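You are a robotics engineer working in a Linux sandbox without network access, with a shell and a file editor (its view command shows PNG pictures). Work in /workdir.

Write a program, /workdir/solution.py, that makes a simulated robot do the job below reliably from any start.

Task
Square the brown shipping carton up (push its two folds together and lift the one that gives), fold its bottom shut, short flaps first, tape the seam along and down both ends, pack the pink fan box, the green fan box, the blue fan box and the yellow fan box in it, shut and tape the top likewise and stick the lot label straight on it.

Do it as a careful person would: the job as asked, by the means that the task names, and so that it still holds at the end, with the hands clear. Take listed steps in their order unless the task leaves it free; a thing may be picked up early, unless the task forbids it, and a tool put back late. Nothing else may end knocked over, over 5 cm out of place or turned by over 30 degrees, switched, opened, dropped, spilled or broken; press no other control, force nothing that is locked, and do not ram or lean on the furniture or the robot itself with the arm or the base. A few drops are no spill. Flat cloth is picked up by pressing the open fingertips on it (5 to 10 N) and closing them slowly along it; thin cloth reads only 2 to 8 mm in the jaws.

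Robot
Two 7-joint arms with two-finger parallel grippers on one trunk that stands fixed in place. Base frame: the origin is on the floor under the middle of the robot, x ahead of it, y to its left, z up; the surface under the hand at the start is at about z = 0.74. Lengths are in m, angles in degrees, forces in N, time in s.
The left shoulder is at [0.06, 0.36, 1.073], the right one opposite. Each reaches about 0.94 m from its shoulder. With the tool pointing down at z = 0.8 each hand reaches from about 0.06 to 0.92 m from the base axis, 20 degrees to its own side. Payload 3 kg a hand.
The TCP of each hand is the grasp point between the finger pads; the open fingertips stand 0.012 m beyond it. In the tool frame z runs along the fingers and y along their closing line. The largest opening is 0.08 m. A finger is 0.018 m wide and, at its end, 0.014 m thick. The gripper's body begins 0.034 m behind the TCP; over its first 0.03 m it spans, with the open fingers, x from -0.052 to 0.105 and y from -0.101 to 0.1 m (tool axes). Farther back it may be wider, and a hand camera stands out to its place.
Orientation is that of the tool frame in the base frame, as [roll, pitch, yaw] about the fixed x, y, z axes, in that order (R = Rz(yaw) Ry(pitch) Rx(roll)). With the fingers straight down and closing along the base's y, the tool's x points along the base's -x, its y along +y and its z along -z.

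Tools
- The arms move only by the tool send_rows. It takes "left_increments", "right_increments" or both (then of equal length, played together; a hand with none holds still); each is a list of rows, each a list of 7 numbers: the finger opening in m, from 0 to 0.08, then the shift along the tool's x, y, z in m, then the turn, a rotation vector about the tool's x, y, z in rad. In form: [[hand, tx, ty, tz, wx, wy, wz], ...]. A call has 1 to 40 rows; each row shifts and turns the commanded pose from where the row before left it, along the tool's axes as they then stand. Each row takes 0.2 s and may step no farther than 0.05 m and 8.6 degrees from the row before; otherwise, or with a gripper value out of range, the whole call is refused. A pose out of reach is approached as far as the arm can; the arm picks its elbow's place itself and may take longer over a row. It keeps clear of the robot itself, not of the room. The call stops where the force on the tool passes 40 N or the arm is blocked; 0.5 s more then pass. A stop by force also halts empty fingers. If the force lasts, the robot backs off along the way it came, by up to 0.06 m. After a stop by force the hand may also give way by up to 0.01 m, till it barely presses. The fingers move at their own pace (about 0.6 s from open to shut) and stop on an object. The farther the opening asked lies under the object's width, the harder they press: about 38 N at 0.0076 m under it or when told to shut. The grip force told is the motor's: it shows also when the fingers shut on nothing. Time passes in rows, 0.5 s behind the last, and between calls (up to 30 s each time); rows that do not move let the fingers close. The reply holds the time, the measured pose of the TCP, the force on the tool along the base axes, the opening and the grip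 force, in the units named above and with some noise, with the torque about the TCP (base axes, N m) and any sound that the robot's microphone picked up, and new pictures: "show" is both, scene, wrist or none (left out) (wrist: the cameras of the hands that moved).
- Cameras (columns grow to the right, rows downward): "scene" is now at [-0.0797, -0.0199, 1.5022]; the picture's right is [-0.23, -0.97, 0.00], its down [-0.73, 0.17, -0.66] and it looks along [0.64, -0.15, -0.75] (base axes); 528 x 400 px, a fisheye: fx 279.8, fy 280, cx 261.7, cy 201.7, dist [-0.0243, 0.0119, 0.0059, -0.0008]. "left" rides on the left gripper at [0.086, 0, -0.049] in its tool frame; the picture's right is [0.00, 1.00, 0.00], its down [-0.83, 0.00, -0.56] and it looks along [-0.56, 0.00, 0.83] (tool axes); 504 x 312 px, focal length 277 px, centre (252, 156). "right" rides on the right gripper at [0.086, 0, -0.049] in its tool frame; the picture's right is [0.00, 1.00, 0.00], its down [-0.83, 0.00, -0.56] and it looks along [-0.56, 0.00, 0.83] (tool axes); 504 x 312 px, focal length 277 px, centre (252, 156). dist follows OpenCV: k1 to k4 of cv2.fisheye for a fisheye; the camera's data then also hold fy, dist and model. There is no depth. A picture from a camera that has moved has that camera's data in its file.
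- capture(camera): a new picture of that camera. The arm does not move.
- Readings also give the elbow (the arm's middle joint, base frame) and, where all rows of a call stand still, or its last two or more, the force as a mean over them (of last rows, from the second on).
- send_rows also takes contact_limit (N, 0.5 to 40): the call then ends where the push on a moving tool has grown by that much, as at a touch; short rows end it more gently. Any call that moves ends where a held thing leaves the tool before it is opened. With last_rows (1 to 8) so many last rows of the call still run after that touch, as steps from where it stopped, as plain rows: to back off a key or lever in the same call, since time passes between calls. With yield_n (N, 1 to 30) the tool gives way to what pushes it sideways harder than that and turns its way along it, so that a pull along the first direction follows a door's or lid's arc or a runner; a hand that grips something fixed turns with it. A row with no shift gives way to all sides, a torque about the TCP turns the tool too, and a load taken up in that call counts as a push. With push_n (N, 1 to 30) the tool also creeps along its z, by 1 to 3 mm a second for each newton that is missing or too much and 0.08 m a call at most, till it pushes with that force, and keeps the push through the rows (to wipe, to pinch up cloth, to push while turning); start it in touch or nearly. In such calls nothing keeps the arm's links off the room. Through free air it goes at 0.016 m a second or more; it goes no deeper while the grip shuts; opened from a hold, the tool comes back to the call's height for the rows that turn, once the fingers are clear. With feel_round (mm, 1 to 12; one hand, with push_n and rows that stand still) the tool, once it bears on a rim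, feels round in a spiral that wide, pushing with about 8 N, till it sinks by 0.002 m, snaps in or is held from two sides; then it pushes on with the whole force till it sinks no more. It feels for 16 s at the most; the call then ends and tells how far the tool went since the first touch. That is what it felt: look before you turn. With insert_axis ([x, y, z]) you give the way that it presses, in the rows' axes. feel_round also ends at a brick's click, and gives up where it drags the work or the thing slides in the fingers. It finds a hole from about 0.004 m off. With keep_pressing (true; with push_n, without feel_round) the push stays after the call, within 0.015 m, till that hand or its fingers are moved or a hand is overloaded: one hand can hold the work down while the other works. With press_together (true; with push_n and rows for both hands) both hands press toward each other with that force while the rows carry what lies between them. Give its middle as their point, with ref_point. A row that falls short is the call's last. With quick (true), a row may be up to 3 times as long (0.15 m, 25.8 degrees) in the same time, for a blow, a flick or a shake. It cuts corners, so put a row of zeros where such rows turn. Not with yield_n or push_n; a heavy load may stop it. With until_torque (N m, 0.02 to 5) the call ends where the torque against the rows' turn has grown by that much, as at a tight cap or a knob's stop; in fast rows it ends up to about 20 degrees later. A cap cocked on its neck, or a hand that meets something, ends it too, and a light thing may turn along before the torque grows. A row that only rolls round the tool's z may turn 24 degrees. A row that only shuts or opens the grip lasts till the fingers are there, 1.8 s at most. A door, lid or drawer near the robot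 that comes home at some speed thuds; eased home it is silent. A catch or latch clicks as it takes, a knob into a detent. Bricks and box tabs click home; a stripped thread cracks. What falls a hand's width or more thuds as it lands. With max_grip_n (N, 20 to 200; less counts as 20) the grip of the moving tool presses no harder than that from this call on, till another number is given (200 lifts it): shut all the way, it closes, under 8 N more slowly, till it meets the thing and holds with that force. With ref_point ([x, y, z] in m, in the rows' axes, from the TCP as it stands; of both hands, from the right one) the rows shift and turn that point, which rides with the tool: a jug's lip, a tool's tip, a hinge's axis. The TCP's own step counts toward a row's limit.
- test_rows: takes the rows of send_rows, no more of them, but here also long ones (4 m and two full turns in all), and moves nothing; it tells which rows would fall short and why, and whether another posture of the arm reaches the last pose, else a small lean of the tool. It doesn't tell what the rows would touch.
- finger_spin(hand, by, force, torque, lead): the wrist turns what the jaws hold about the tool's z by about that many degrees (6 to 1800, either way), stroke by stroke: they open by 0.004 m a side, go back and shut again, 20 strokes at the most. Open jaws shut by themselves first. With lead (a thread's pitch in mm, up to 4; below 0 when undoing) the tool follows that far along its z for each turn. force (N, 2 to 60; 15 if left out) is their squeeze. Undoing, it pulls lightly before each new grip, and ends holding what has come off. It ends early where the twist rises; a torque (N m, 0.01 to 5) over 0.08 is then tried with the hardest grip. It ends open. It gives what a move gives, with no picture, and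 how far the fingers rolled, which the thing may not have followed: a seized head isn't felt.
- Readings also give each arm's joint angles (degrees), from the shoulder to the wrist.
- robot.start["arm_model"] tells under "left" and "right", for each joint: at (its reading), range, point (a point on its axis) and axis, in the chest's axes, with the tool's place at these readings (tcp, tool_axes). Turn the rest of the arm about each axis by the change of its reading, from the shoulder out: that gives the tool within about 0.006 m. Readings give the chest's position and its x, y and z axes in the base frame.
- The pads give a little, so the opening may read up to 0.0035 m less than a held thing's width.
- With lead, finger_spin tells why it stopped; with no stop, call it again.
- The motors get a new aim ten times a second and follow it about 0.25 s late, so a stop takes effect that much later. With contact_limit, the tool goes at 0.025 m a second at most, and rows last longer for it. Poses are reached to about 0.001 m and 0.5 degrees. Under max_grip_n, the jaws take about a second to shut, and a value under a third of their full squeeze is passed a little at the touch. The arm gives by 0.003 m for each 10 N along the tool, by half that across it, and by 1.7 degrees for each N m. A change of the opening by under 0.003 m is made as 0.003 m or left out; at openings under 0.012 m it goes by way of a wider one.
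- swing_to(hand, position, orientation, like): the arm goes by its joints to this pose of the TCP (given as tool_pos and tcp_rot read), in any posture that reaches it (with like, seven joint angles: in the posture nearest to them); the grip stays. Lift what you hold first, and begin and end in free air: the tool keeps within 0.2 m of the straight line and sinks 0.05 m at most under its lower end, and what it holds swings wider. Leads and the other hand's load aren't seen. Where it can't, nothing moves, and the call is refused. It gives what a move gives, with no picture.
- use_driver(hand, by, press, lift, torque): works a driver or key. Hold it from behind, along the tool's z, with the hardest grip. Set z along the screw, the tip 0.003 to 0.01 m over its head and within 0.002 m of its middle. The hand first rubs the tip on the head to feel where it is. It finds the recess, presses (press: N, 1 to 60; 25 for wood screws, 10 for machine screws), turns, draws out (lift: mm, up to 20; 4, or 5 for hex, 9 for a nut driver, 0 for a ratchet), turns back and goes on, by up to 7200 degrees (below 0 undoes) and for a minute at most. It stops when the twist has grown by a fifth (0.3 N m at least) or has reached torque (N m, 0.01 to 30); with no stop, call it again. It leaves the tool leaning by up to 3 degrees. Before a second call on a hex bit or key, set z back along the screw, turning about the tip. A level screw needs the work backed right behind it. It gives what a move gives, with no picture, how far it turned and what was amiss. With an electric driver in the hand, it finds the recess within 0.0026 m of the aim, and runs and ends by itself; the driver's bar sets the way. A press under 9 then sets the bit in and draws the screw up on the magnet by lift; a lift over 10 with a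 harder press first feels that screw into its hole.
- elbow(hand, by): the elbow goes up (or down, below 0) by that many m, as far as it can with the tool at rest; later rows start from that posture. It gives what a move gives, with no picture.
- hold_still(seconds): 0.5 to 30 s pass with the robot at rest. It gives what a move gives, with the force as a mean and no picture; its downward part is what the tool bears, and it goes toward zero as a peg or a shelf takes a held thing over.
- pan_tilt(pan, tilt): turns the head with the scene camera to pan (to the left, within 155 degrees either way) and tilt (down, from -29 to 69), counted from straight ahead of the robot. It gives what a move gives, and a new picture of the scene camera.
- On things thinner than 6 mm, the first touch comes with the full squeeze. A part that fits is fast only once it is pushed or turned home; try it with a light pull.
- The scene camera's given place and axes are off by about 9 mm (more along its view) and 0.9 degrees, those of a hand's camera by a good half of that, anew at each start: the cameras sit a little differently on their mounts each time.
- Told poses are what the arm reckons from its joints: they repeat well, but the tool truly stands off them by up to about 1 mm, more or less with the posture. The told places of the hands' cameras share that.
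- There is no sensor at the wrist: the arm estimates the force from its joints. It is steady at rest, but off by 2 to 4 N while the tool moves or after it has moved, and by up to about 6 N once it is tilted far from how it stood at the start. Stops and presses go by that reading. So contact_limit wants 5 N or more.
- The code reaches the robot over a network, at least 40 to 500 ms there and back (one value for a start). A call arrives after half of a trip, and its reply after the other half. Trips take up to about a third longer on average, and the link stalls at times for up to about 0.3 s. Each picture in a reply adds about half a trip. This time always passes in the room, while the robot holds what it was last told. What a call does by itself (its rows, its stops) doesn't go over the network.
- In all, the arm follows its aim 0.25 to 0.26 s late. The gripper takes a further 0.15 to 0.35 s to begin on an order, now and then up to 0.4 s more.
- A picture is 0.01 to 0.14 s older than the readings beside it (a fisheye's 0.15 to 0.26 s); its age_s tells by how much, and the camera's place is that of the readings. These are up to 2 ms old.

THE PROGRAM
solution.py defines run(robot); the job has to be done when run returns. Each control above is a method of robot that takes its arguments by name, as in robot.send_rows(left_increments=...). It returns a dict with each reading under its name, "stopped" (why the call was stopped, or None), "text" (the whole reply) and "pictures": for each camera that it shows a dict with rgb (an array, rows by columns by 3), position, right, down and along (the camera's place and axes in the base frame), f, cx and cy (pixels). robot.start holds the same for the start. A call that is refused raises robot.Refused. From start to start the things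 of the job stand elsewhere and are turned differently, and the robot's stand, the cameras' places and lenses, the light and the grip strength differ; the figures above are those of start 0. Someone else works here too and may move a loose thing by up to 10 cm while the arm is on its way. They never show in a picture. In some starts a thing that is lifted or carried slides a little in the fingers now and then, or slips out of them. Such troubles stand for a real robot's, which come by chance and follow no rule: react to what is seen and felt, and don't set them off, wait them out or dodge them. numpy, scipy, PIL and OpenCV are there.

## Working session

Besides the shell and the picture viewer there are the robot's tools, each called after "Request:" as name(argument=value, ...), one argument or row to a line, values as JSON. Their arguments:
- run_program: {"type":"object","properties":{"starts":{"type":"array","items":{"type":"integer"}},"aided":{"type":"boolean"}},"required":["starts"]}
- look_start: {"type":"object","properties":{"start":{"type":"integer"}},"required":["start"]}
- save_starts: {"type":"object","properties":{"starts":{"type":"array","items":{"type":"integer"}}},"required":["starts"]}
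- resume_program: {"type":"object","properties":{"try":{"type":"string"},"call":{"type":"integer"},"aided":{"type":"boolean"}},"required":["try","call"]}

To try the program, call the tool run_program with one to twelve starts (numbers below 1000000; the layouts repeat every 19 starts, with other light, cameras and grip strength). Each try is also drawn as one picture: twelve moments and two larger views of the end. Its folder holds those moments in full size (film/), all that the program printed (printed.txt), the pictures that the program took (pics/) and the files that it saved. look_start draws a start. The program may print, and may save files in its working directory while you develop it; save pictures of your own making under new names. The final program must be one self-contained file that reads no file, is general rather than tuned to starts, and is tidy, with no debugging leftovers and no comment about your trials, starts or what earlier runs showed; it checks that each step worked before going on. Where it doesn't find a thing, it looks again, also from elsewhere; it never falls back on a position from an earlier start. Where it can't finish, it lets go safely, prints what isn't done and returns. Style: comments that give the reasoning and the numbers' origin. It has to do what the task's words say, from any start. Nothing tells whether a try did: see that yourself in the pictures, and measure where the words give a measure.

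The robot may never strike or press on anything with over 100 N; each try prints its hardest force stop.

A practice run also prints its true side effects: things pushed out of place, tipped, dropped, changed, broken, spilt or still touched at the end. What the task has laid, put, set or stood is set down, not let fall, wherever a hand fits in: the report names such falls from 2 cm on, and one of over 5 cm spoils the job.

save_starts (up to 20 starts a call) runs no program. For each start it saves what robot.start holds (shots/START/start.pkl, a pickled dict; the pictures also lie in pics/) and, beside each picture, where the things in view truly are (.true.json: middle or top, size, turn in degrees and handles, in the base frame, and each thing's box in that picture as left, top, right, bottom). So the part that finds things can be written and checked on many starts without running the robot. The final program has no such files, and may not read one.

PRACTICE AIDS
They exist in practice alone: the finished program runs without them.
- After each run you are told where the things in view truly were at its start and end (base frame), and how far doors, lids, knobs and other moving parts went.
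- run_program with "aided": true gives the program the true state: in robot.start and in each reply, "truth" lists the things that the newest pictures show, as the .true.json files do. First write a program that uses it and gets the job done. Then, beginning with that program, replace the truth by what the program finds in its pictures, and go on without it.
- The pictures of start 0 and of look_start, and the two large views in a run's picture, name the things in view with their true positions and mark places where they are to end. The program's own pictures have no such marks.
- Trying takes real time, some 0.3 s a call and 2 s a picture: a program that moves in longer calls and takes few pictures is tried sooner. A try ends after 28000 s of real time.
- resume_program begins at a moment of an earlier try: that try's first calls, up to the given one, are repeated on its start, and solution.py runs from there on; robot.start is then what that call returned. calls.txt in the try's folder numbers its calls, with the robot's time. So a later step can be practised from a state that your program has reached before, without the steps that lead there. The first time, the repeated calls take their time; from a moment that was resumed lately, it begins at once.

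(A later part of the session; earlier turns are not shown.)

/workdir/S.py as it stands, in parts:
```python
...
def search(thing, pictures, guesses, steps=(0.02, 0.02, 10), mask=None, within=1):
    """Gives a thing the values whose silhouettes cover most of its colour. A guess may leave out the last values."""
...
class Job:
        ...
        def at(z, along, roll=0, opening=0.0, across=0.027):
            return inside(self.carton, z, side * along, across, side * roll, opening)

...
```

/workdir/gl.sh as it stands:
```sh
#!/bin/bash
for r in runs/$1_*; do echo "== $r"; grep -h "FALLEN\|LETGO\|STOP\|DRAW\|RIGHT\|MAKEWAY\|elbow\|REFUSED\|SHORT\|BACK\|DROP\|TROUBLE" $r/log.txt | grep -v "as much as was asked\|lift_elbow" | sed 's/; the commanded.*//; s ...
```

```bash
cd /workdir && sed -n '/^STEP 15/,$p' runs/125_start74/log.txt | sed 's/  */ /g' | cut -c1-250 | head -36; echo; sed -n 340,347p runs/125_start92/log.txt | sed 's/  */ /g'| cut -c1-200; cat k35.py; cat k30.py
```

```text
STEP 15 stick the label on 1394.1 cpu 14 carton [ 0.5271 -0.1808 73.5129] work [ 0.526 -0.18 75. ]
 1398.0 swing park>fly:1580 R [ 0.36 -0.58 1.16] F[ 1 0 -2] o0.080 J[-32 -34 -3 138 -2 76 -74] 
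 1399.8 send_ park>fly:1582 R [ 0.36 -0.58 1.16] F[ 1 0 -2] o0.080 J[-32 -34 -3 138 -2 76 -74] 
 1402.6 swing peel_label>fly:1580 L [0.615 0.06 1.099] F[ 1 1 -2] o0.080 J[ 24 6 4 111 -2 48 4] 
 1405.0 send_ peel_label>fly:1582 L [0.615 0.06 1.014] F[1 2 0] o0.080 J[ 29 11 -1 118 0 36 3] 
FIT white ['p134_l', 'p135_s'] [ 0.7602 -0.0099 -25.6882] m1.00 n95 | true [0.761, -0.011, 0.815] -116.0 0 
 1407.5 send_ rise>glide:1567 L [0.615 0.06 1.101] F[ 0 1 -2] o0.080 J[ 29 6 -1 111 0 48 3] 
 1412.7 swing drag>fly:1580 L [ 0.546 -0.095 1.1 ] F[ 0 2 -1] o0.080 J[ 24 10 21 108 -6 42 -176] 
 1415.7 swing drag>fly:1580 R [ 0.511 -0.27 1.1 ] F[1 1 0] o0.080 J[ 10 -16 1 132 1 64 -69] 
 1421.5 send_ drag>fly:1582 L [ 0.547 -0.097 0.882] F[1 1 0] o0.000 J[ 30 30 12 115 -18 16 -167] R [ 0.512 -0.27 0.879] F[ 0 0 -2] o0.000 J[ 10 5 2 145 -1 30 -68] 
FIT card ['p136_s'] [ 0.5282 -0.18 73.2259 -2.6464 87.5194 89.9616 86.0704 90. ] m0.88 n116 | true [0.611, -0.203, 0.792] -106.0 90 bbf=90.1 btf=90.3 bw=91.5 fbf=90.2 ftf=90.3 lbf=89.8 ltf=90.0 lw=88.5 rbf=89.8 rtf=90.0 rw=88.5
 1423.5 send_ peel_label>drag:1816 L [ 0.547 -0.096 0.867] F[1 2 0] o0.000 J[ 30 31 12 115 -19 15 -166] R [ 0.511 -0.269 0.865] F[ 0 -1 -1] o0.000 J[ 10 8 2 145 -1 27 -68] 
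 1425.3 send_ peel_label>drag:1817 L [ 0.547 -0.096 0.859] F[0 4 5] o0.000 J[ 31 32 11 115 -20 14 -166] R [ 0.512 -0.27 0.857] F[-4 0 5] o0.000 J[ 10 9 2 145 -1 26 -68] 
 1427.3 send_ peel_label>drag:1818 L [ 0.56 -0.134 0.859] F[-2 6 5] o0.000 J[ 33 37 11 106 -17 18 -168] R [ 0.526 -0.308 0.857] F[-1 5 4] o0.000 J[ 6 10 0 144 0 26 -73] 
 1428.7 send_ peel_label>drag:1819 L [ 0.56 -0.136 0.882] F[ 0 1 -2] o0.000 J[ 32 34 13 106 -17 21 -169] R [ 0.526 -0.309 0.88 ] F[ 0 1 -2] o0.000 J[ 6 6 0 144 0 30 -73] 
 1430.7 send_ rise>glide:1567 L [ 0.561 -0.135 1.1 ] F[ 1 2 -2] o0.000 J[ 25 18 22 99 -9 46 -175] R [ 0.525 -0.308 1.101] F[ 1 1 -2] o0.000 J[ 6 -15 0 131 0 64 -73] 
 1434.1 swing measure>fly:1580 L [ 0.594 -0.039 1.146] F[ 2 1 -2] o0.000 J[ 36 18 -2 84 8 75 -74] 
 1436.2 swing measure>fly:1580 R [ 0.488 -0.401 1.146] F[1 0 0] o0.000 J[ -4 -24 -4 133 7 70 -84] 
 1438.4 send_ measure>fly:1582 L [ 0.595 -0.038 1.145] F[ 0 2 -1] o0.080 J[ 36 18 -2 84 9 76 -74] R [ 0.488 -0.402 1.145] F[ 0 1 -1] o0.080 J[ -4 -24 -4 133 7 70 -84] 
FIT card ['p137_s', 'p138_l', 'p139_r'] [ 0.5381 -0.2097 73.7002 -2.5613 88.4011 90.7625 86.5335 145.416 ] m0.94 n737 | true [0.622, -0.232, 0.792] -106.0 90 bbf=90.1 btf=90.3 bw=91.5 fbf=90.2 ftf=90.3 lbf=89.8 ltf=90.0 lw=88.5 rbf=89.8 rtf=90.0 rw=8
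 1442.5 swing park>fly:1580 R [ 0.36 -0.58 1.16] F[-1 1 0] o0.080 J[-32 -34 -3 138 -2 76 -74] 
 1444.3 send_ park>fly:1582 R [ 0.36 -0.58 1.16] F[ 0 2 -1] o0.080 J[-32 -34 -3 138 -2 76 -74] 
 1448.6 swing peel_label>fly:1580 L [0.682 0.027 1.1 ] F[ 0 2 -1] o0.080 J[ 51 24 -35 91 -131 -19 -130] 
 1454.0 send_ peel_label>fly:1582 L [0.681 0.028 0.858] F[ 0 2 -1] o0.040 J[ 10 40 18 99 -157 13 -123] 
FIT white ['p140_l', 'p141_s'] [ 0.7592 -0.0093 -25.73 ] m1.00 n65 | true [0.761, -0.011, 0.815] -116.0 0 
 1458.6 send_ stick_label>peel_label:2342 L [0.71 0.014 0.828] F[-1 2 -1] o0.040 J[ 12 48 16 90 -156 11 -125] 
 1461.0 send_ stick_label>peel_label:2343 L [0.712 0.014 0.833] F[0 4 8] o0.002 J[ 12 48 16 90 -157 12 -124] G29 
 1467.0 send_ stick_label>peel_label:2344 L [ 0.749 -0.004 0.916] F[ 0 2 -2] o0.000 J[ 39 52 -26 69 -126 -19 -129] 
 1469.3 send_ stick_label>peel_label:2345 L [0.723 0.009 0.977] F[ 0 1 -2] o0.000 J[ 44 43 -30 77 -129 -21 -127] 
 1471.2 send_ rise>glide:1567 L [0.722 0.009 1.08 ] F[ 0 2 -1] o0.000 J[ 38 40 -19 62 -162 -33 -97] SHORT left hand out of reach, approached as far as the arm can row 4 (row 4: joint 5, 6 at its end (1 is at the shoulder); short by 0.019 m and 0.0 de
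 REFUSED swing_to the robot refused a call (it found no way there; nothing moved)
 REFUSED swing_to the robot refused a call (it found no way there; nothing moved)
 REFUSED swing_to the robot refused a call (it found no way there; nothing moved)
 REFUSED swing_to the robot refused a call (it found no way there; nothing moved)
 1474.6 swing rise>glide:1569 L [ 0.848 -0.02 1.247] F[-2 1 -2] o0.000 J[ 38 40 -18 62 -163 23 -97] 
 REFUSED swing_to the robot refused a call (it found no way there; nothing moved)

 695.4 send_ tape>fly:1582 L [ 0.258 -0.18 1.004] F[ 1 0 -3] o0.080 J[ 80 1 -10 139 0 12 -180] 
 704.1 send_ tape>tape_from_right:2222 R [ 0.435 -0.404 1.263] F[ 1 -2 -5] o0.022 J[ 13 -36 -12 125 -13 86 -162] 
 706.0 send_ tape>tape_from_right:2222 R [ 0.435 -0.362 1.202] F[ 0 0 -4] o0.022 J[ 17 -38 -9 136 -16 77 -168] 
 707.0 elbow start_strip>lift_elbow:587 R [ 0.435 -0.362 1.202] F[ 0 0 -5] o0.022 J[ 17 -38 -9 136 -16 77 -168] SHORT right hand out of reach, approached as far as the arm can row 1
 710.5 swing hold_carton>fly:1580 L [ 0.305 -0.137 1.019] F[ 2 0 -2] o0.080 J[ -7 -8 71 148 -5 -5 -164] 
 712.7 send_ hold_carton>fly:1582 L [ 0.435 -0.137 1.021] F[ 1 0 -2] o0.080 J[-108 -8 165 133 34 -1 -210] 
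 714.2 send_ start_strip>hold_carton:2177 L [ 0.435 -0.137 1.011] F[ 1 0 -2] o0.080 J[-107 -9 164 133 33 -2 -209] SHORT left hand out of reach, approached as far as the arm can row 4 (row 4: joint 3, 
LETGO <run_path>.FellShort: a move ended early (left hand out of reach, approached as far as the arm can) ['tape:2247', 'tape_from_right:2223', 'start_strip:2195']
from k21 import *
import os
def works():
    if os.path.exists('works.pkl'): return pickle.load(open('works.pkl','rb'))
    W={}
    for s in range(19):
        tb,c,g,l,lf,B=layout(s); W[s]=plan_work(tb,l,feeder_blocks(l)+leaflet_blocks(lf)+gun_blocks(g))
    pickle.dump(W,open('works.pkl','wb')); return W
def pair(pl,pr):
    A,B=filled(('left',pl))[0],filled(('right',pr))[0]
    return (np.linalg.norm(A[:,None,:3]-B[None,:,:3],axis=2)-A[:,3:4]-B[None,:,3]).min()
if __name__=='__main__':
  W=works(); print({s:tuple(w.round(2).tolist()) for s,w in W.items()})
  for a,b in ((0,0),(0.03,0.03),(0.04,0.04),(0.05,0),(0,0.05)):
    out=[]
    for s,w in W.items():
        e=heading(w[2]); g=[]
        P=lambda side,st,*k,**kw:on_long_flap(side,w,st,*k,**kw).moved(e*(a if side>0 else -b))
        g.append(min(pair(P(1,BOTTOM_UP,0,off=0.02).moved(Z*z),P(-1,BOTTOM_UP,0,off=0.02).moved(Z*z)) for z in (0,0.1)))
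        g.append(min(pair(P(1,BOTTOM_UP,an),P(-1,BOTTOM_UP,an)) for an in (0,20,40,60)))
        g.append(min(pair(P(1,UPRIGHT,0,off=0.02).moved(Z*z),P(-1,UPRIGHT,90,0.05)) for z in (0,0.05,0.1)))
        g.append(min(pair(P(1,UPRIGHT,an),P(-1,UPRIGHT,90,0.05)) for an in (0,20,40,60)))
        out.append(g)
    out=np.array(out); print(a,b,'min',out.min(0).round(3),'median',np.median(out,0).round(3),'s4',out[4].round(3),'s3',out[3].round(3))
from k35 import *
class Fake(Job):
    gun_out=False
    def __init__(s,n):
        s.table,s.carton,s.gun,s.label,s.leaflet,s.boxes=layout(n); s.stance=None; s.flaps=OPEN; s.skew=0; s.out=[]; s.offered=None
    def locate_boxes(s): pass
    def pick_box(s,c,choose): s.c=c; g=choose(s.boxes[c]); s.g=g; return g
    def set_box_down(s,spot,grip): s.out.append(f'{s.c[0]}{grip[2] or ""}>{spot[0]:.2f},{spot[1]:.2f}'); s.boxes[s.c]=spot
    def slide_box(s,c):
        p,sh=plan_slide(s.boxes[c],s.table,s.blocks_around(c)); s.boxes[c]=s.boxes[c]+sh; s.out.append(f'slide {c[0]} {sh[:2].round(2)}')
    def drag(s,goal,top,o=(0,0)): s.out.append(f"drag{s.carton.round(2)}{(goal-s.carton).round(2)} o{np.round(o,3)} e{min(trials(drag_uses(s.carton,goal,top,o),s.fixed_blocks())):.1f} g{min(pair(*dragging(s.carton,goal,h,top,o).values()) for h in (0,.5,1)):.3f}"); s.carton=goal
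    def lay_in(s,c,*a): s.out.append('['+c[0]+']')
    def packed(s): return BOX_COLOURS
    def measure(s): pass
for n in (map(int,sys.argv[1:]) if sys.argv[1:] else range(19)):
    j=Fake(n); t=time.time()
    try:
        j.make_room(); j.stance=UPRIGHT; j.carton=j.work
        for c in BOX_COLOURS: j.pack(c)
    except Trouble as e: j.out.append('TROUBLE '+str(e))
    print(n,j.work.round(2),*j.out,round(time.time()-t))
```

```bash
cd /workdir && for r in runs/125_*; do echo $r $(grep "^STEP 5" $r/log.txt | sed 's/.*work/work/'); grep "hold_carton>fly\|start_strip>hold" $r/log.txt | sed 's/  */ /g; s/.*J\[/[/' | cut -c1-40 | head -6 | tr '\n' ' '; echo; done
```

```text
runs/125_start61 work [ 0.478 -0.2 80. ]
[ 62 14 3 125 -8 1 -173]  [ 40 28 18 106 -4 8 -188]  [ 82 37 -27 105 -5 3 -150]  
runs/125_start63 work [ 0.58 -0.18 80. ]
[ 20 23 35 117 -26 5 -172]  [ 16 41 39 92 -26 17 -184]  [ 49 41 -2 92 -34 8 -139]  [ -28 23 71 133 -40 3 -172]  [ -16 41 61 110 -42 16 -182]  [ 26 31 10 109 -61 0 -127]  
runs/125_start64 work [ 0.518 -0.18 70. ]
[ 8 19 50 128 -26 2 -175]  [ 10 37 47 104 -30 14 -183]  [ 53 34 -3 104 -41 1 -135]  [ -43 27 86 141 -48 4 -171]  [ -24 43 70 118 -48 17 -182]  [ 27 26 10 115 -74 -4 -118]  
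runs/125_start72 work [ 0.578 -0.18 70. ]
[ -7 34 62 119 -45 11 -173]  [ 2 52 59 92 -44 25 -186]  [ 26 43 25 93 -59 10 -137]  [ -39 47 82 129 -62 19 -174]  [ -23 59 75 104 -56 30 -188]  [ -5 45 47 104 -79 13 -135]  
runs/125_start74 work [ 0.526 -0.18 75. ]
[ 18 18 40 125 -23 2 -174]  [ 14 36 42 102 -26 13 -185]  [ 57 35 -7 102 -34 2 -139]  [ -38 22 82 140 -42 2 -171]  [ -21 39 66 117 -44 15 -181]  [ 34 26 3 115 -68 -4 -119]  
runs/125_start76 work [ 0.528 -0.2 70. ]
[ 5 24 54 123 -32 5 -175]  [ 9 43 51 98 -34 18 -186]  [ 44 37 7 99 -45 4 -138]  [ -36 35 81 135 -52 10 -174]  [ -20 50 70 110 -50 23 -186]  [ 13 34 28 109 -71 3 -130]  
runs/125_start77 work [ 0.468 -0.16 75. ]
[ 17 10 44 135 -18 -2 -173]  [ 15 27 42 115 -23 7 -181]  [ 74 30 -22 115 -31 -4 -134]  [ 116 -17 -70 152 -33 -3 -174]  [ 152 -28 -109 131 -35 6 -183]  [ 156 -45 -110 124 -108 29 -103]  
runs/125_start79 work [ 0.468 -0.2 80. ]
[ 73 14 -7 125 -2 1 -175]  [ 48 26 10 108 4 7 -191]  [ 87 38 -31 107 0 3 -151]  [ 130 -5 -75 147 -15 -5 -174]  [ 164 -28 -118 124 -55 8 -156]  [ 163 -48 -109 120 -107 39 -97]  
runs/125_start87 work [ 0.478 -0.2 75. ]
[ 41 14 23 127 -15 1 -174]  [ 28 30 31 106 -15 9 -185]  [ 73 35 -19 106 -19 1 -144]  [ -39 14 89 144 -32 -2 -171]  [ -14 29 61 123 -36 8 -180]  [ 63 24 -22 122 -48 -10 -127]  
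runs/125_start88 work [ 0.4994 -0.16 75. ]
[ 9 14 49 132 -24 0 -172]  [ 9 32 47 111 -29 10 -181]  [ 60 30 -10 110 -40 -1 -132]  
runs/125_start90 work [ 0.528 -0.2 80. ]
[ 45 18 16 120 -11 3 -176]  [ 32 33 25 98 -10 12 -188]  [ 69 39 -18 98 -14 5 -147]  [ -22 12 71 139 -25 -2 -174]  [ -8 29 54 118 -32 9 -180]  [ 55 27 -15 117 -48 -5 -126]  
runs/125_start92 work [ 0.43 -0.2 90. ]
[ 116 22 -46 122 16 5 -172]  [ 84 26 -24 110 24 7 -192]  [ 107 46 -49 107 25 10 -155]  [ -7 -8 71 148 -5 -5 -164]  [-108 -8 165 133 34 -1 -210]  [-107 -9 164 133 33 -2 -209] SHORT left  
```

```bash
cd /workdir && for s in 79 87; do echo == $s; sed -n '/^STEP 15/,$p' runs/125_start$s/log.txt | sed 's/  */ /g; s/; the commanded.*//' | grep -B2 "STOP\|TROUBLE" | grep -v "^FIT" | cut -c1-330 | head -14; done
```

```text
== 79
 1322.6 send_ stick_label>lay_label:2367 L [ 0.552 -0.018 1.004] F[ 1 1 -1] o0.014 J[ 34 13 -4 116 47 50 -14] 
 1325.3 send_ attempt>stick_label:2378 R [ 0.503 -0.226 0.86 ] F[-7 -3 16] o0.030 J[-48 16 61 149 35 14 -99] 
 1328.1 send_ attempt>stick_label:2378 R [ 0.508 -0.206 0.86 ] F[-4 -2 4] o0.030 J[-44 18 59 148 33 13 -95] STOP stopped in row 10 (right hand): the force on the tool passed its limit at 40 N (the readings are from after the stop)
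--
 1350.7 swing stick_label>fly:1580 R [ 0.499 -0.244 1.1 ] F[-3 -3 2] o0.080 J[ -44 -32 44 138 50 70 -100] 
 1355.4 send_ stick_label>fly:1582 R [ 0.499 -0.243 0.889] F[-2 -3 3] o0.030 J[ -48 4 60 149 49 26 -109] 
 1359.0 send_ attempt>stick_label:2378 R [ 0.504 -0.224 0.86 ] F[-3 0 4] o0.030 J[ -44 15 58 148 40 16 -103] STOP stopped in row 14 (right hand): the force on the tool passed its limit at 43 N (the readings are from after the stop)
== 87
 1442.3 send_ peel_label>drag:1816 L [ 0.488 -0.119 0.865] F[-3 -2 2] o0.000 J[ 31 29 16 120 -26 13 -161] R [ 0.455 -0.293 0.864] F[0 1 0] o0.000 J[ 14 0 -4 156 0 24 -71] 
 1444.0 send_ peel_label>drag:1817 L [ 0.488 -0.119 0.858] F[-2 -2 6] o0.000 J[ 31 30 15 120 -26 12 -160] R [ 0.455 -0.294 0.857] F[-4 0 5] o0.000 J[ 14 1 -4 156 0 23 -71] 
 1445.3 send_ peel_label>drag:1818 L [ 0.492 -0.122 0.859] F[-2 0 3] o0.000 J[ 31 30 15 119 -26 13 -160] R [ 0.459 -0.295 0.857] F[-2 3 -3] o0.010 J[ 14 2 -4 156 0 23 -71] STOP stopped in row 3 (right hand): the force on the tool passed its limit at 53 N (the readings are from after the stop)
--
 1494.1 send_ peel_label>drag:1816 L [ 0.49 -0.12 0.866] F[-3 -1 1] o0.000 J[ 31 29 15 120 -25 13 -162] R [ 0.457 -0.294 0.865] F[0 2 1] o0.000 J[ 6 0 3 156 0 24 -71] 
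 1495.8 send_ peel_label>drag:1817 L [ 0.49 -0.12 0.859] F[-2 0 6] o0.000 J[ 32 30 14 120 -25 12 -161] R [ 0.457 -0.294 0.857] F[-3 0 7] o0.000 J[ 6 2 3 156 0 22 -70] 
 1497.0 send_ peel_label>drag:1818 L [ 0.493 -0.122 0.859] F[-2 -1 1] o0.000 J[ 32 30 14 119 -25 13 -161] R [ 0.46 -0.296 0.857] F[-1 1 -1] o0.000 J[ 6 2 3 155 0 23 -71] STOP stopped in row 2 (right hand): the force on the tool passed its limit at 40 N (the readings are from after the stop)
--
 1546.8 send_ peel_label>drag:1816 L [ 0.49 -0.12 0.865] F[-2 -4 1] o0.000 J[ 32 29 15 120 -23 13 -163] R [ 0.457 -0.295 0.865] F[-2 2 -2] o0.000 J[ 7 0 3 156 0 24 -71] 
 1548.6 send_ peel_label>drag:1817 L [ 0.491 -0.12 0.859] F[-1 -1 6] o0.000 J[ 32 30 14 120 -24 12 -163] R [ 0.457 -0.295 0.857] F[-1 0 5] o0.000 J[ 7 2 2 156 0 22 -71] 
 1550.3 send_ peel_label>drag:1818 L [ 0.506 -0.132 0.859] F[-1 -1 1] o0.000 J[ 32 32 14 115 -24 14 -163] R [ 0.474 -0.306 0.857] F[-4 2 3] o0.000 J[ 6 3 2 153 0 23 -72] STOP stopped in row 4 (right hand): the force on the tool passed its limit at 46 N (the readings are from after the stop)
--
 1656.5 send_ attempt>stick_label:2378 R [ 0.521 -0.233 0.86 ] F[-5 1 11] o0.031 J[ -38 15 51 146 43 14 -100] 
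 1659.3 send_ attempt>stick_label:2378 R [ 0.527 -0.214 0.86 ] F[-3 -1 8] o0.031 J[-34 17 50 145 40 13 -97] 
```

```bash
cd /workdir && sed -n '/^STEP 15/,$p' runs/125_start87/log.txt | sed 's/  */ /g; s/; the commanded.*//; s/ bbf=.*//' | grep "FIT card\|drag:1818\|LETGO\|TROUBLE\|lay_label\|stick_label:" | cut -c1-230 | head -40; cat off.py | head -40; tail -12 runs/125_start87/printed.txt | cut -c1-300
```

```text
FIT card ['p146_s'] [ 0.4716 -0.2044 71.6453 -2.734 88.4692 89.9546 84.5055 90. ] m0.90 n118 | true [0.554, -0.23, 0.792] -108.0 90
 1445.3 send_ peel_label>drag:1818 L [ 0.492 -0.122 0.859] F[-2 0 3] o0.000 J[ 31 30 15 119 -26 13 -160] R [ 0.459 -0.295 0.857] F[-2 3 -3] o0.010 J[ 14 2 -4 156 0 23 -71] STOP stopped in row 3 (right hand): the force on the tool 
LETGO run_path>.Trouble: a move ended early (stopped in row 3 (right hand): the force on the tool passed its limit at 53 N (the readings are from after the stop)
FIT card ['p147_s', 'p148_l', 'p149_r'] [ 0.4722 -0.2061 71.7936 -2.6297 88.832 90.4384 89.1153 96.2882] m0.92 n725 | true [0.556, -0.231, 0.792] -108.0 90
FIT card ['p152_s'] [ 0.4736 -0.2048 71.5012 -3.026 88.832 89.9521 89.1153 90. ] m0.89 n124 | true [0.556, -0.231, 0.792] -108.0 90
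 1497.0 send_ peel_label>drag:1818 L [ 0.493 -0.122 0.859] F[-2 -1 1] o0.000 J[ 32 30 14 119 -25 13 -161] R [ 0.46 -0.296 0.857] F[-1 1 -1] o0.000 J[ 6 2 3 155 0 23 -71] STOP stopped in row 2 (right hand): the force on the tool pa
LETGO run_path>.Trouble: a move ended early (stopped in row 2 (right hand): the force on the tool passed its limit at 40 N (the readings are from after the stop)
FIT card ['p153_s', 'p154_l', 'p155_r'] [ 0.4726 -0.2063 71.7207 -2.4527 88.0886 111.1593 84.3006 180.1092] m0.93 n711 | true [0.556, -0.232, 0.792] -108.0 90
FIT card ['p158_s'] [ 0.4739 -0.2054 71.2607 -2.826 88.0886 89.9514 84.3006 90. ] m0.88 n123 | true [0.556, -0.232, 0.792] -108.0 90
 1550.3 send_ peel_label>drag:1818 L [ 0.506 -0.132 0.859] F[-1 -1 1] o0.000 J[ 32 32 14 115 -24 14 -163] R [ 0.474 -0.306 0.857] F[-4 2 3] o0.000 J[ 6 3 2 153 0 23 -72] STOP stopped in row 4 (right hand): the force on the tool pa
LETGO run_path>.Trouble: a move ended early (stopped in row 4 (right hand): the force on the tool passed its limit at 46 N (the readings are from after the stop)
FIT card ['p159_s', 'p160_l', 'p161_r'] [ 0.4813 -0.2125 71.2989 -2.3827 87.9562 122.1808 87.1208 95.5222] m0.94 n730 | true [0.565, -0.238, 0.792] -109.0 90
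 1622.7 swing lay_label>fly:1580 L [ 0.524 -0.221 1.1 ] F[-1 -2 1] o0.000 J[46 26 0 84 38 58 9] 
 1624.6 swing lay_label>fly:1580 R [ 0.491 -0.317 1.1 ] F[-2 0 -2] o0.080 J[-28 -27 22 142 39 64 -96] 
 1627.9 send_ lay_label>fly:1582 L [ 0.524 -0.219 1.035] F[-2 -2 2] o0.000 J[45 29 1 89 40 51 5] R [ 0.491 -0.319 0.959] F[-1 0 -1] o0.030 J[ -24 -12 24 151 47 41 -107] 
FIT card ['p167_s'] [ 0.4817 -0.2131 71.0884 -2.4096 88.0546 89.9264 86.9774 89.9219] m0.99 n280 | true [0.565, -0.238, 0.792] -109.0 90
 1630.7 send_ stick_label>lay_label:2358 L [ 0.525 -0.219 0.95 ] F[-2 -1 0] o0.000 J[44 35 3 92 43 44 -2] 
 1636.4 send_ stick_label>lay_label:2361 L [ 0.534 -0.191 0.883] F[-4 -5 1] o0.000 J[ 42 39 4 94 48 40 -10] 
 1638.9 send_ stick_label>lay_label:2362 R [ 0.507 -0.273 0.871] F[ 0 1 -1] o0.030 J[ -18 6 28 148 55 24 -113] 
 1644.1 send_ stick_label>lay_label:2363 R [ 0.514 -0.252 0.86 ] F[-4 0 10] o0.030 J[ -41 14 52 148 46 16 -104] 
 1646.4 send_ stick_label>lay_label:2364 L [ 0.535 -0.189 0.883] F[-2 -4 0] o0.014 J[ 42 39 4 94 48 40 -10] G0 
 1651.2 send_ stick_label>lay_label:2366 L [ 0.554 -0.133 0.885] F[-2 -2 1] o0.014 J[ 37 36 4 100 49 42 -16] 
 1653.7 send_ stick_label>lay_label:2367 L [ 0.589 -0.029 1.004] F[-4 -1 2] o0.014 J[ 30 20 -1 105 43 56 -15] 
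 1656.5 send_ attempt>stick_label:2378 R [ 0.521 -0.233 0.86 ] F[-5 1 11] o0.031 J[ -38 15 51 146 43 14 -100] 
 1659.3 send_ attempt>stick_label:2378 R [ 0.527 -0.214 0.86 ] F[-3 -1 8] o0.031 J[-34 17 50 145 40 13 -97] 
 1662.2 send_ attempt>stick_label:2378 R [ 0.533 -0.195 0.86 ] F[-1 2 -2] o0.030 J[-31 18 49 144 38 12 -93] STOP stopped in row 10 (right hand): the force on the tool passed its limit at 40 N (the readings are from after the stop)
LETGO un_path>.Trouble: a move ended early (stopped in row 10 (right hand): the force on the tool passed its limit at 40 N (the readings are from after the stop)
TROUBLE a move ended early (stopped in row 10 (right hand): the force on the tool passed its limit at 40 N (the readings are from after the stop)
from S import *
import pickle,glob,json
np.set_printoptions(precision=4, suppress=True, linewidth=200)
def start_pics(s):
    st=pickle.load(open(f'/workdir/shots/{s}/start.pkl','rb'))
    sp=np.concatenate([arm_spheres(h,st[h+'_joint angles']) for h in HANDS]+[hand_spheres(np.array(st[h+'_tool_pos']),down(0),0.08) for h in HANDS])
    return {n:Picture(Camera(n),d,sp) for n,d in st['pictures'].items()}
def run_pics(d,cams=None,sel='*'):
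    cams=cams or {n:Camera(n) for n in('scene','left','right')}; out=[]
    for f in sorted(glob.glob(f'{d}/p{sel}_*.pkl')):
        k=pickle.load(open(f,'rb')); sp=np.concatenate([arm_spheres(h,k['joints'][h]) for h in HANDS]+[hand_spheres(*k['pose'][h]) for h in HANDS])
        p=Picture(cams[k['name']],k['data'],sp); p.k=k; p.tag=f.split('/')[-1][:-4]; t=k['truth'] or []
        p.truth={x['name']:x for x in (t['things'] if isinstance(t,dict) else t)}; out.append(p)
    return out,cams
def draw(p,things,sc=2,extra=(),crop=None,edges=True):
    im=cv2.resize(p.data['rgb'][:,:,::-1],None,fx=sc,fy=sc,interpolation=cv2.INTER_CUBIC)
    cl=cv2.resize(p.clear,None,fx=sc,fy=sc,interpolation=cv2.INTER_NEAREST); im[cl==0]=im[cl==0]*0.6
    T=lambda uv:np.int32(((uv+0.5)*sc-0.5)*8)
    for t in things:
        for q in t.quads():
            r=(q[:,None]+(np.roll(q,-1,0)-q)[:,None]*np.arange(4)[:,None]/4).reshape(-1,3); cv2.polylines(im,[T(p.project(r))],True,(255,255,0),1,cv2.LINE_AA,3)
        if edges and t.colour!='dark':
            n,E=outline(t,p,0.006)
            if E:
                for uv in E[4]: cv2.circle(im,tuple(int(v) for v in T(uv)),8,(0,0,255),-1,cv2.LINE_AA,3)
    for P in extra: cv2.polylines(im,[T(p.project(P))],False,(0,255,0),1,cv2.LINE_AA,3)
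    if crop: im=im[int(crop[1]*sc):int(crop[3]*sc),int(crop[0]*sc):int(crop[2]*sc)]
    cv2.putText(im,getattr(p,'tag',''),(3,14),0,0.5,(0,255,255),1)
    return im
def mont(ims,cols,out='/workdir/v/a.png'):
    H=max(i.shape[0] for i in ims);W=max(i.shape[1] for i in ims); rows=-(-len(ims)//cols); M=np.zeros((rows*H,cols*W,3),np.uint8)
    for k,i in enumerate(ims): M[k//cols*H:k//cols*H+i.shape[0],k%cols*W:k%cols*W+i.shape[1]]=i
    cv2.imwrite(out,M)
def load(run,*nums):
    """pictures by number, with the cameras as they were known then"""
    out=[]
    for n in nums:
        f=glob.glob(f'/workdir/runs/{run}/p{n:03d}_*.pkl')[0]; k=pickle.load(open(f,'rb'))
        c=Camera(k['name']); c.cast,c.error=k['cams'][k['name']]
        sp=np.concatenate([arm_spheres(h,k['joints'][h]) for h in HANDS]+[hand_spheres(*k['pose'][h]) for h in HANDS])
Trying again because a move ended early (stopped in row 3 (right hand): the force on the tool passed its limit at 53 N (the readings are from after the stop); the commanded pose is now the measured one).
Trying again because a move ended early (stopped in row 2 (right hand): the force on the tool passed its limit at 40 N (the readings are from after the stop); the commanded pose is now the measured one).
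Trying again because a move ended early (stopped in row 4 (right hand): the force on the tool passed its limit at 46 N (the readings are from after the stop); the commanded pose is now the measured one).
TROUBLE in 15 stick the label on : a move ended early (stopped in row 10 (right hand): the force on the tool passed its limit at 40 N (the readings are from after the stop); the commanded pose is now the measured one)
```

```bash
cd /workdir && python3 - <<'E'
import glob,re
seen=set()
for d in sorted(glob.glob('runs/1[012]?_start*'),key=lambda s:(int(s.split('/')[1].split('_')[0]),s)):
    try: L=open(d+'/log.txt').read().splitlines()
    except: continue
    if not L or not L[0].startswith('STEP 0'): continue
    step=None;out=[]
    for i,l in enumerate(L):
        if l.startswith('STEP'): step=l.split()[1]
        if 'left the tool' in l and 'STOP' in l and step in('5','14'):
            m=re.match(r'\s*([\d.]+) \S+ (\S+) (.) \[([^\]]*)\]',l); f=next((x for x in L[i:] if x.startswith('FALLEN')),'')
            z=re.search(r'z \[([^\]]*)\]',f); p=re.search(r'\] \[([^\]]*)\] handle',f)
            out.append(f"  s{step} t{m[1]} {m[2].split(':')[0]} at[{' '.join(m[4].split())}] -> {p and ' '.join(p[1].split())} z {z and ' '.join(z[1].split())}")
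    if out: print(d, 'OK' if 'all steps done' in open(d+'/printed.txt').read() else 'FAIL'); print('\n'.join(out))
E
```

```text
runs/106_start24 FAIL
  s5 t510.9 tape>pick_gun at[0.626 -0.614 0.832] -> None z None
  s5 t689.6 tape>measure_hold at[0.573 -0.564 1.157] -> None z None
runs/109_start41 OK
  s5 t397.2 tape>measure_hold at[0.497 -0.512 1.072] -> None z None
  s14 t1304.4 tape>pick_gun at[0.484 -0.616 0.822] -> None z None
runs/109_start50 FAIL
  s5 t336.4 tape>pick_gun at[0.568 -0.664 0.905] -> None z None
  s5 t379.5 tape>measure_hold at[0.42 -0.512 1.067] -> None z None
runs/109_start55 FAIL
  s14 t1163.0 tape>measure_hold at[0.577 -0.549 1.073] -> None z None
runs/119_start61 FAIL
  s5 t1405.8 tape>tape_from_left at[0.538 -0.521 1.171] -> 0.468 -0.245 0.865 z 0.97 -0.26 0.
runs/119_start63 FAIL
  s5 t492.2 measure_hold>carry at[0.693 -0.505 1.252] -> 0.579 -0.22 0.868 z 0.97 -0.26 0.04
runs/119_start64 FAIL
  s5 t511.2 measure_hold>carry at[0.626 -0.508 1.25] -> 0.525 -0.124 0.891 z -0.98 0.18 -0.04
runs/125_start61 FAIL
  s5 t430.3 tape_from_left>start_strip at[0.507 -0.038 1.18] -> None z None
runs/125_start63 OK
  s5 t637.0 return_gun>carry at[0.767 -0.526 1.075] -> 0.742 -0.361 0.769 z 0.01 -0.01 -1.
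runs/125_start64 FAIL
  s5 t454.7 measure_hold>carry at[0.625 -0.506 1.064] -> 0.551 -0.473 0.793 z 0.38 0.92 -0.
  s14 t1810.3 tape>tape_from_right at[0.526 -0.498 1.131] -> 0.423 -0.354 0.782 z 0.16 0.99 -0.
runs/125_start88 FAIL
  s5 t361.1 pick_gun>take_gun at[0.532 -0.654 0.827] -> 0.645 -0.671 0.767 z 0. 0.04 1.
  s5 t603.4 tape>tape_from_right at[0.524 -0.478 1.202] -> 0.421 -0.38 0.785 z 0.5 0.87 -0.
```

```bash
cd /workdir && grep -n "GUN\b\|ROLL\b\|GUN_Z" src/d_things.py | head; sed -n '/^def without_tape/,/^def find_label/p' src/d_things.py | head -90; sed -n '/^GUN_Z/,/^LABEL/p' src/d_things.py
```

```text
26:# The gun (handle, roll and tape) lies on its side, heading from handle to nose; its frame's origin is GUN_Z high.
27:ROLL = np.array([0.036, 0.0105, 0])
28:GUN = np.concatenate([cuboid((-0.152, -0.0258, -0.015), (-0.0265, -0.0062, 0.015)), drum(*ROLL[:2], 0.054, -0.024, 0.024),
30:GUN_Z = 0.769
32:HUB = drum(*ROLL[:2], 0.035, 0.024, 0.024)[24::2]
135:    gun = find(lying("gun", GUN + Z * GUN_Z), picture, table, 0.012, GUN_Z, range(0, 360, 30))
136:    roll = place(ROLL, gun.spot)
137:    search(gun, [picture], [(*(roll - rot(Z, a) @ ROLL)[:2], a) for a in range(0, 360, 6)], steps=(0.01, 0.01, 4))
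152:    points = np.array([grid(table, np.arange(0, 0.6, 0.012), np.arange(-TABLE_WIDTH, 0, 0.012), z) for z in np.arange(GUN_Z, 1, 0.015)])
163:        return Pose(values[:3] - turned(values[3:]) @ ROLL, turned(values[3:]))
def without_tape(pictures, spot, top):
    """The tape on the carton is as orange as the gun's roll, so all but red is hidden along it."""
    band = place(SHUT_CARTON * [1, 0.4, 1] + Z * top, spot)
    for picture in pictures:
        picture.clear[(picture.silhouette(band) > 0) & ~picture.mask("red")] = 0
    return pictures


def find_gun_part(pictures, table):
    """The point over the table that most pictures show amid the gun's colour."""
    points = np.array([grid(table, np.arange(0, 0.6, 0.012), np.arange(-TABLE_WIDTH, 0, 0.012), z) for z in np.arange(GUN_Z, 1, 0.015)])
    votes = sum(picture.sample(cv2.blur(np.float32(picture.mask("gun") * picture.clear), (21, 21)), points) for picture in pictures)
    return points.reshape(-1, 3)[votes.argmax()]


def find_fallen_gun(pictures, part):
    """The gun's frame, whichever way up it has landed, from a point on the roll or the handle."""
    def turned(angles):
        return rot(Z, angles[0]) @ rot(Y, angles[1]) @ rot(X, angles[2])

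    def gun_frame(values):
        return Pose(values[:3] - turned(values[3:]) @ ROLL, turned(values[3:]))

    def gains(picture):
        coloured, red = picture.mask("gun"), picture.mask("red")
        miss = np.where(picture.mask("card"), -0.1, -0.6)  # the carton may hide a part
        layers = np.where(coloured, 1 - 0.8 * red, miss), np.where(coloured, 0.2 + 0.8 * red, miss), -0.6 * coloured
        return [np.float32(layer * picture.clear) for layer in layers]

    def score(values):
        """The gun's parts are painted over each other as they are seen."""
        gun, total = gun_frame(values), 0
        for picture, (orange, red, steel) in views:
            from_below = (picture.data["position"] - gun.position) @ gun.R[:, 2] < 0
            red_parts = np.concatenate([GUN[:6], HUB * [1, 1, -1 if from_below else 1]])
            seen = np.zeros_like(red)
            for gain, quads in [(orange, GUN[6:]), (red, red_parts), (steel, PLATE)][:2 + from_below]:
                cv2.copyTo(gain, picture.silhouette(gun.carrying(quads)), seen)
            total += seen.sum()
        return total

    def guesses(attitude):
        anchors = itertools.product(range(0, 360, 15), ((0, 0, 0), (0, 0.035, 0), (-0.1, -0.026, 0), (-0.15, -0.026, 0)))
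        return [np.append(part - turned((turn, *attitude)) @ anchor, (turn, *attitude)) for turn, anchor in anchors]

    views = [(picture, gains(picture)) for picture in pictures]
    steps, attitudes = (0.015, 0.015, 0.015, 12, 15, 20), itertools.product((-10, 45), (0, 90, 180, 270))
    best = climb(score, [climb(score, guesses(attitude), steps) for attitude in attitudes], np.divide(steps, 2))
    area = sum(np.sum(picture.silhouette(gun_frame(best).carrying(GUN)) * picture.clear) for picture in pictures)
    if score(best) <= 0.18 * area:  # rightly placed it scores 0.27 to 0.85 a pixel, else under 0.1
        raise Trouble("the tape gun was not found")
    return gun_frame(best)


def find_label(picture, table):
GUN_Z = 0.769
# Handle and hub are red. The steel side plate, which the gun lies on, hides most of the roll from below.
HUB = drum(*ROLL[:2], 0.035, 0.024, 0.024)[24::2]
PLATE = np.array([[(-0.038, -0.033, -0.029), (-0.038, 0.022, -0.029), (0.068, 0.022, -0.029), (0.15, -0.055, -0.029)]])


def lying(colour, quads, spot=(0, 0, 0)):
    return Thing(colour, lambda values: place(quads, values), spot)


def carried(colour, quads, pose, holding, values, spread):
    """A thing in a hand; `holding(values)` gives the hand's pose in the thing's own frame."""
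    def shape(values):
        hand = holding(values)
        return (quads - hand.position) @ hand.R @ pose.R.T + pose.position

    return Thing(colour, shape, values, spread)


class Stance(NamedTuple):
    """How the made-up carton stands: on a long wall or not, the height of its middle, and if the lower end is shut."""
    on_wall: bool
    height: float
    shut: bool


TUBE, BOTTOM_UP = Stance(True, 0.8285, False), Stance(False, 0.8765, False)
ON_SIDE, UPRIGHT = Stance(True, 0.8285, True), Stance(False, 0.792, True)


def carton_quads(stance, values):
    """Values: the spot, the walls' skew, and how far the upper flaps are folded in (left, near, right, far).

    On a long wall, the upper flaps point at the robot and a positive skew leans the top to the right.
    """
    skew, flaps, half = values[3], values[4:], Z * HALF_WALL
    corners = np.array([(u * HALF_LENGTH + v * HALF_WIDTH * sind(skew), v * HALF_WIDTH * cosd(skew), 0)
                        for u, v in ((1, -1), (1, 1), (-1, 1), (-1, -1))])
    quads = []
    for i, (a, b, angle) in enumerate(zip(corners, np.roll(corners, -1, 0), flaps)):
        quads.append([a - half, b - half, b + half, a + half])
        along = unit(b - a)
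        for up, fold in ((Z, angle), (-Z, 90 * stance.shut)):
            hinge = up * (HALF_WALL + BOARD / 2 * sind(fold) - (0 if i % 2 else BOARD))
            p, q = a + hinge + along * BOARD, b + hinge - along * BOARD
            tip = FLAP * (up * cosd(fold) + np.array([-along[1], along[0], 0]) * sind(fold))
            quads.append([p, q, q + tip, p + tip])
    if stance.on_wall:
        return place(np.array(quads) @ rot(X, 90), values) + Z * (TABLE + HALF_WIDTH * cosd(skew))
    return place(quads, values) + Z * stance.height


def made_up(stance, spot, flaps=(0, 0, 0, 0), skew=0):
    return Thing("card", lambda values: carton_quads(stance, values), (*spot, skew, *flaps), (0.05, 0.05, 20, 5, 8, 8, 8, 8))


# ---------------------------------------------------------------- finding them on the table

def find_table(picture):
    """The table's near left corner and its heading away from the robot.

    In front, the grey top ends in a dark band; on the left it ends where anything else begins.
    """
    top, dark = picture.mask("table") * picture.clear, (picture.bright < 0.5 * picture.grey_level) * picture.clear
    offsets = np.arange(0.15, 0.7, 0.002)

    def front(angle):
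        points = grid((0, 0, angle), offsets, np.arange(-0.7, 0.3, 0.01), TABLE)
        both = picture.sample(top, points)[6:] * picture.sample(dark, points)[:-6]
        return np.convolve(both.sum(1), np.ones(5) / 5, "same")

    scores = {angle: front(angle) for angle in np.arange(-15, 15.1, 0.5)}
    angle = max(scores, key=lambda a: scores[a].max())
    if scores[angle].max() < 20:
        raise Trouble("the table's edge was not found")
    near = offsets[scores[angle].argmax() + 3]
    share = picture.sample(top, grid((0, 0, angle), near + np.arange(0.03, 0.4, 0.01), offsets, TABLE)).mean(0)
    left = offsets[np.cumsum(share - 0.3).argmax()]
    return np.array([*place([near, left, 0], (0, 0, angle))[:2], angle])


def find(thing, picture, table, area, height, headings, depth=0.6):
    """Searches the table for a thing, starting at each patch of its colour that has about its `area` (m^2)."""
    cell = 0.004
    along, across = np.arange(0, depth, cell), np.arange(-TABLE_WIDTH, -0.005, cell)
    top = grid(table, along, across, TABLE)
    on_table = np.zeros_like(picture.clear)
    cv2.fillPoly(on_table, [np.int32(picture.project(np.concatenate([top[0], top[:, -1], top[-1, ::-1], top[::-1, 0]])))], 1)
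    points = grid(table, along, across, height)
    patches = np.uint8(picture.sample(picture.mask(thing.colour) * picture.clear * on_table, points) > 0.5)
    patches = cv2.morphologyEx(patches, cv2.MORPH_CLOSE, np.ones((3, 3), np.uint8))
    count, labels, stats, _ = cv2.connectedComponentsWithStats(patches)
    middles = [points[labels == i].mean(0)[:2] for i in range(1, count) if stats[i, cv2.CC_STAT_AREA] * cell ** 2 > 0.2 * area]
    if not middles:
        raise Trouble(f"nothing {thing.colour} was found on the table")
    search(thing, [picture], [(*middle, angle) for middle in middles for angle in headings], within=on_table)
    return thing


def find_box(colour, picture, table):
    return find(lying(colour, FAN_BOX), picture, table, 0.008, 0.77, range(0, 180, 20))


def find_gun(picture, table):
    """The roll alone does not tell the heading, so the search starts all round it."""
    gun = find(lying("gun", GUN + Z * GUN_Z), picture, table, 0.012, GUN_Z, range(0, 360, 30))
    roll = place(ROLL, gun.spot)
    search(gun, [picture], [(*(roll - rot(Z, a) @ ROLL)[:2], a) for a in range(0, 360, 6)], steps=(0.01, 0.01, 4))
    gun.values[2] = wrap(gun.values[2])
    return gun


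def without_tape(pictures, spot, top):
    """The tape on the carton is as orange as the gun's roll, so all but red is hidden along it."""
    band = place(SHUT_CARTON * [1, 0.4, 1] + Z * top, spot)
    for picture in pictures:
        picture.clear[(picture.silhouette(band) > 0) & ~picture.mask("red")] = 0
    return pictures


def find_gun_part(pictures, table):
    """The point over the table that most pictures show amid the gun's colour."""
    points = np.array([grid(table, np.arange(0, 0.6, 0.012), np.arange(-TABLE_WIDTH, 0, 0.012), z) for z in np.arange(GUN_Z, 1, 0.015)])
    votes = sum(picture.sample(cv2.blur(np.float32(picture.mask("gun") * picture.clear), (21, 21)), points) for picture in pictures)
    return points.reshape(-1, 3)[votes.argmax()]


def find_fallen_gun(pictures, part):
    """The gun's frame, whichever way up it has landed, from a point on the roll or the handle."""
    def turned(angles):
        return rot(Z, angles[0]) @ rot(Y, angles[1]) @ rot(X, angles[2])

    def gun_frame(values):
        return Pose(values[:3] - turned(values[3:]) @ ROLL, turned(values[3:]))

    def gains(picture):
        coloured, red = picture.mask("gun"), picture.mask("red")
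        miss = np.where(picture.mask("card"), -0.1, -0.6)  # the carton may hide a part
        layers = np.where(coloured, 1 - 0.8 * red, miss), np.where(coloured, 0.2 + 0.8 * red, miss), -0.6 * coloured
        return [np.float32(layer * picture.clear) for layer in layers]

    def score(values):
        """The gun's parts are painted over each other as they are seen."""
        gun, total = gun_frame(values), 0
        for picture, (orange, red, steel) in views:
            from_below = (picture.data["position"] - gun.position) @ gun.R[:, 2] < 0
            red_parts = np.concatenate([GUN[:6], HUB * [1, 1, -1 if from_below else 1]])
            seen = np.zeros_like(red)
            for gain, quads in [(orange, GUN[6:]), (red, red_parts), (steel, PLATE)][:2 + from_below]:
                cv2.copyTo(gain, picture.silhouette(gun.carrying(quads)), seen)
            total += seen.sum()
        return total

    def guesses(attitude):
        anchors = itertools.product(range(0, 360, 15), ((0, 0, 0), (0, 0.035, 0), (-0.1, -0.026, 0), (-0.15, -0.026, 0)))
        return [np.append(part - turned((turn, *attitude)) @ anchor, (turn, *attitude)) for turn, anchor in anchors]

    views = [(picture, gains(picture)) for picture in pictures]
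    steps, attitudes = (0.015, 0.015, 0.015, 12, 15, 20), itertools.product((-10, 45), (0, 90, 180, 270))
    best = climb(score, [climb(score, guesses(attitude), steps) for attitude in attitudes], np.divide(steps, 2))
    area = sum(np.sum(picture.silhouette(gun_frame(best).carrying(GUN)) * picture.clear) for picture in pictures)
    if score(best) <= 0.18 * area:  # rightly placed it scores 0.27 to 0.85 a pixel, else under 0.1
        raise Trouble("the tape gun was not found")
    return gun_frame(best)


def find_label(picture, table):
    """The white label is told from other white things by the dark feeder that it lies on."""
    inner = np.array([*place([0.05, -0.03, 0], table)[:2], table[2]])
    feeder = find(lying("dark", FEEDER), picture, inner, 0.012, 0.79, range(0, 360, 30), depth=0.5)
    label = lying("white", LABEL)
    middle = place([0.03, 0, 0], feeder.spot)
    near = np.zeros_like(picture.clear)
    cv2.fillConvexPoly(near, np.int32(picture.project(middle + Z * LABEL_Z + [heading(a) * 0.11 for a in range(0, 360, 20)])), 1)
    guesses = [(middle[0] + dx, middle[1], angle) for dx in (-0.03, 0) for angle in range(-90, 90, 12)]
    search(label, [picture], guesses, steps=(0.01, 0.01, 8), within=near)
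    label.values[2] = wrap(label.values[2], 180)  # a feeder offers the loose end to the worker
    return label


def find_leaflet(picture, table):
    leaflet = lying("white", LEAFLET)
    board = cv2.morphologyEx(np.uint8(picture.mask("white")), cv2.MORPH_CLOSE, np.ones((11, 11), np.uint8))
    guesses = grid(table, np.arange(0.3, 0.6, 0.05), np.arange(-1.1, -0.1, 0.06), 0).reshape(-1, 3) + [0, 0, table[2]]
    search(leaflet, [picture], guesses, steps=(0.02, 0.02, 4), mask=board)
    return leaflet


def find_flat_carton(picture, table):
    return find(lying("card", FLAT_CARTON), picture, table, 0.11, 0.75, range(0, 180, 15), depth=0.45)


def crease_side(spot, pictures):
    """+1 if the dark crease on top of the flat carton lies on the side of its heading, else -1."""
    contrast = {1: 0.0, -1: 0.0}
    for picture, side in itertools.product(pictures, contrast):
        points = grid(spot, side * CREASE + np.arange(-0.014, 0.0141, 0.001), np.arange(-0.12, 0.12, 0.005), 0.753)
        seen = picture.sample(picture.clear * picture.mask("card"), points[[0, -1]]).min(0) > 0.9
        if seen.sum() > 10:
            profile = picture.sample(picture.bright, points)[:, seen].mean(1)
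            contrast[side] += 1 - profile.min() / np.median(profile)
    return max(contrast, key=contrast.get)


def bare_parts(spot, top, leg, pictures):
    """Which of the seam and the ends, down to `leg`, lack tape. Its colour is 1.9 times as saturated as the card's.

    A highlight can bleach it in one picture, so each place counts with the picture that shows it best.
    """
    middle, e, f = axes(spot, top)
    places = [("seam", middle + e * along, Z) for along in np.linspace(-0.11, 0.11, 12)]
    places += [(f"{hand} end", middle + side * e * HALF_LENGTH - Z * depth, side * e)
               for hand, side in SIDE.items() for depth in np.arange(0.013, leg, 0.019)]

    def taped(point, normal, picture):
        points = point + f * np.array([[-0.008], [0.008], [-0.055], [0.055]])
        if unit(picture.data["position"] - point) @ normal < 0.2 or picture.sample(picture.clear, points).min() < 1:
            return False
        saturation = picture.sample(abs(picture.chroma) / (picture.bright + 1), points)
        return saturation[:2].min() > 1.3 * saturation[2:].mean()

    return {part for part, *where in places if not any(taped(*where, picture) for picture in pictures)}
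```

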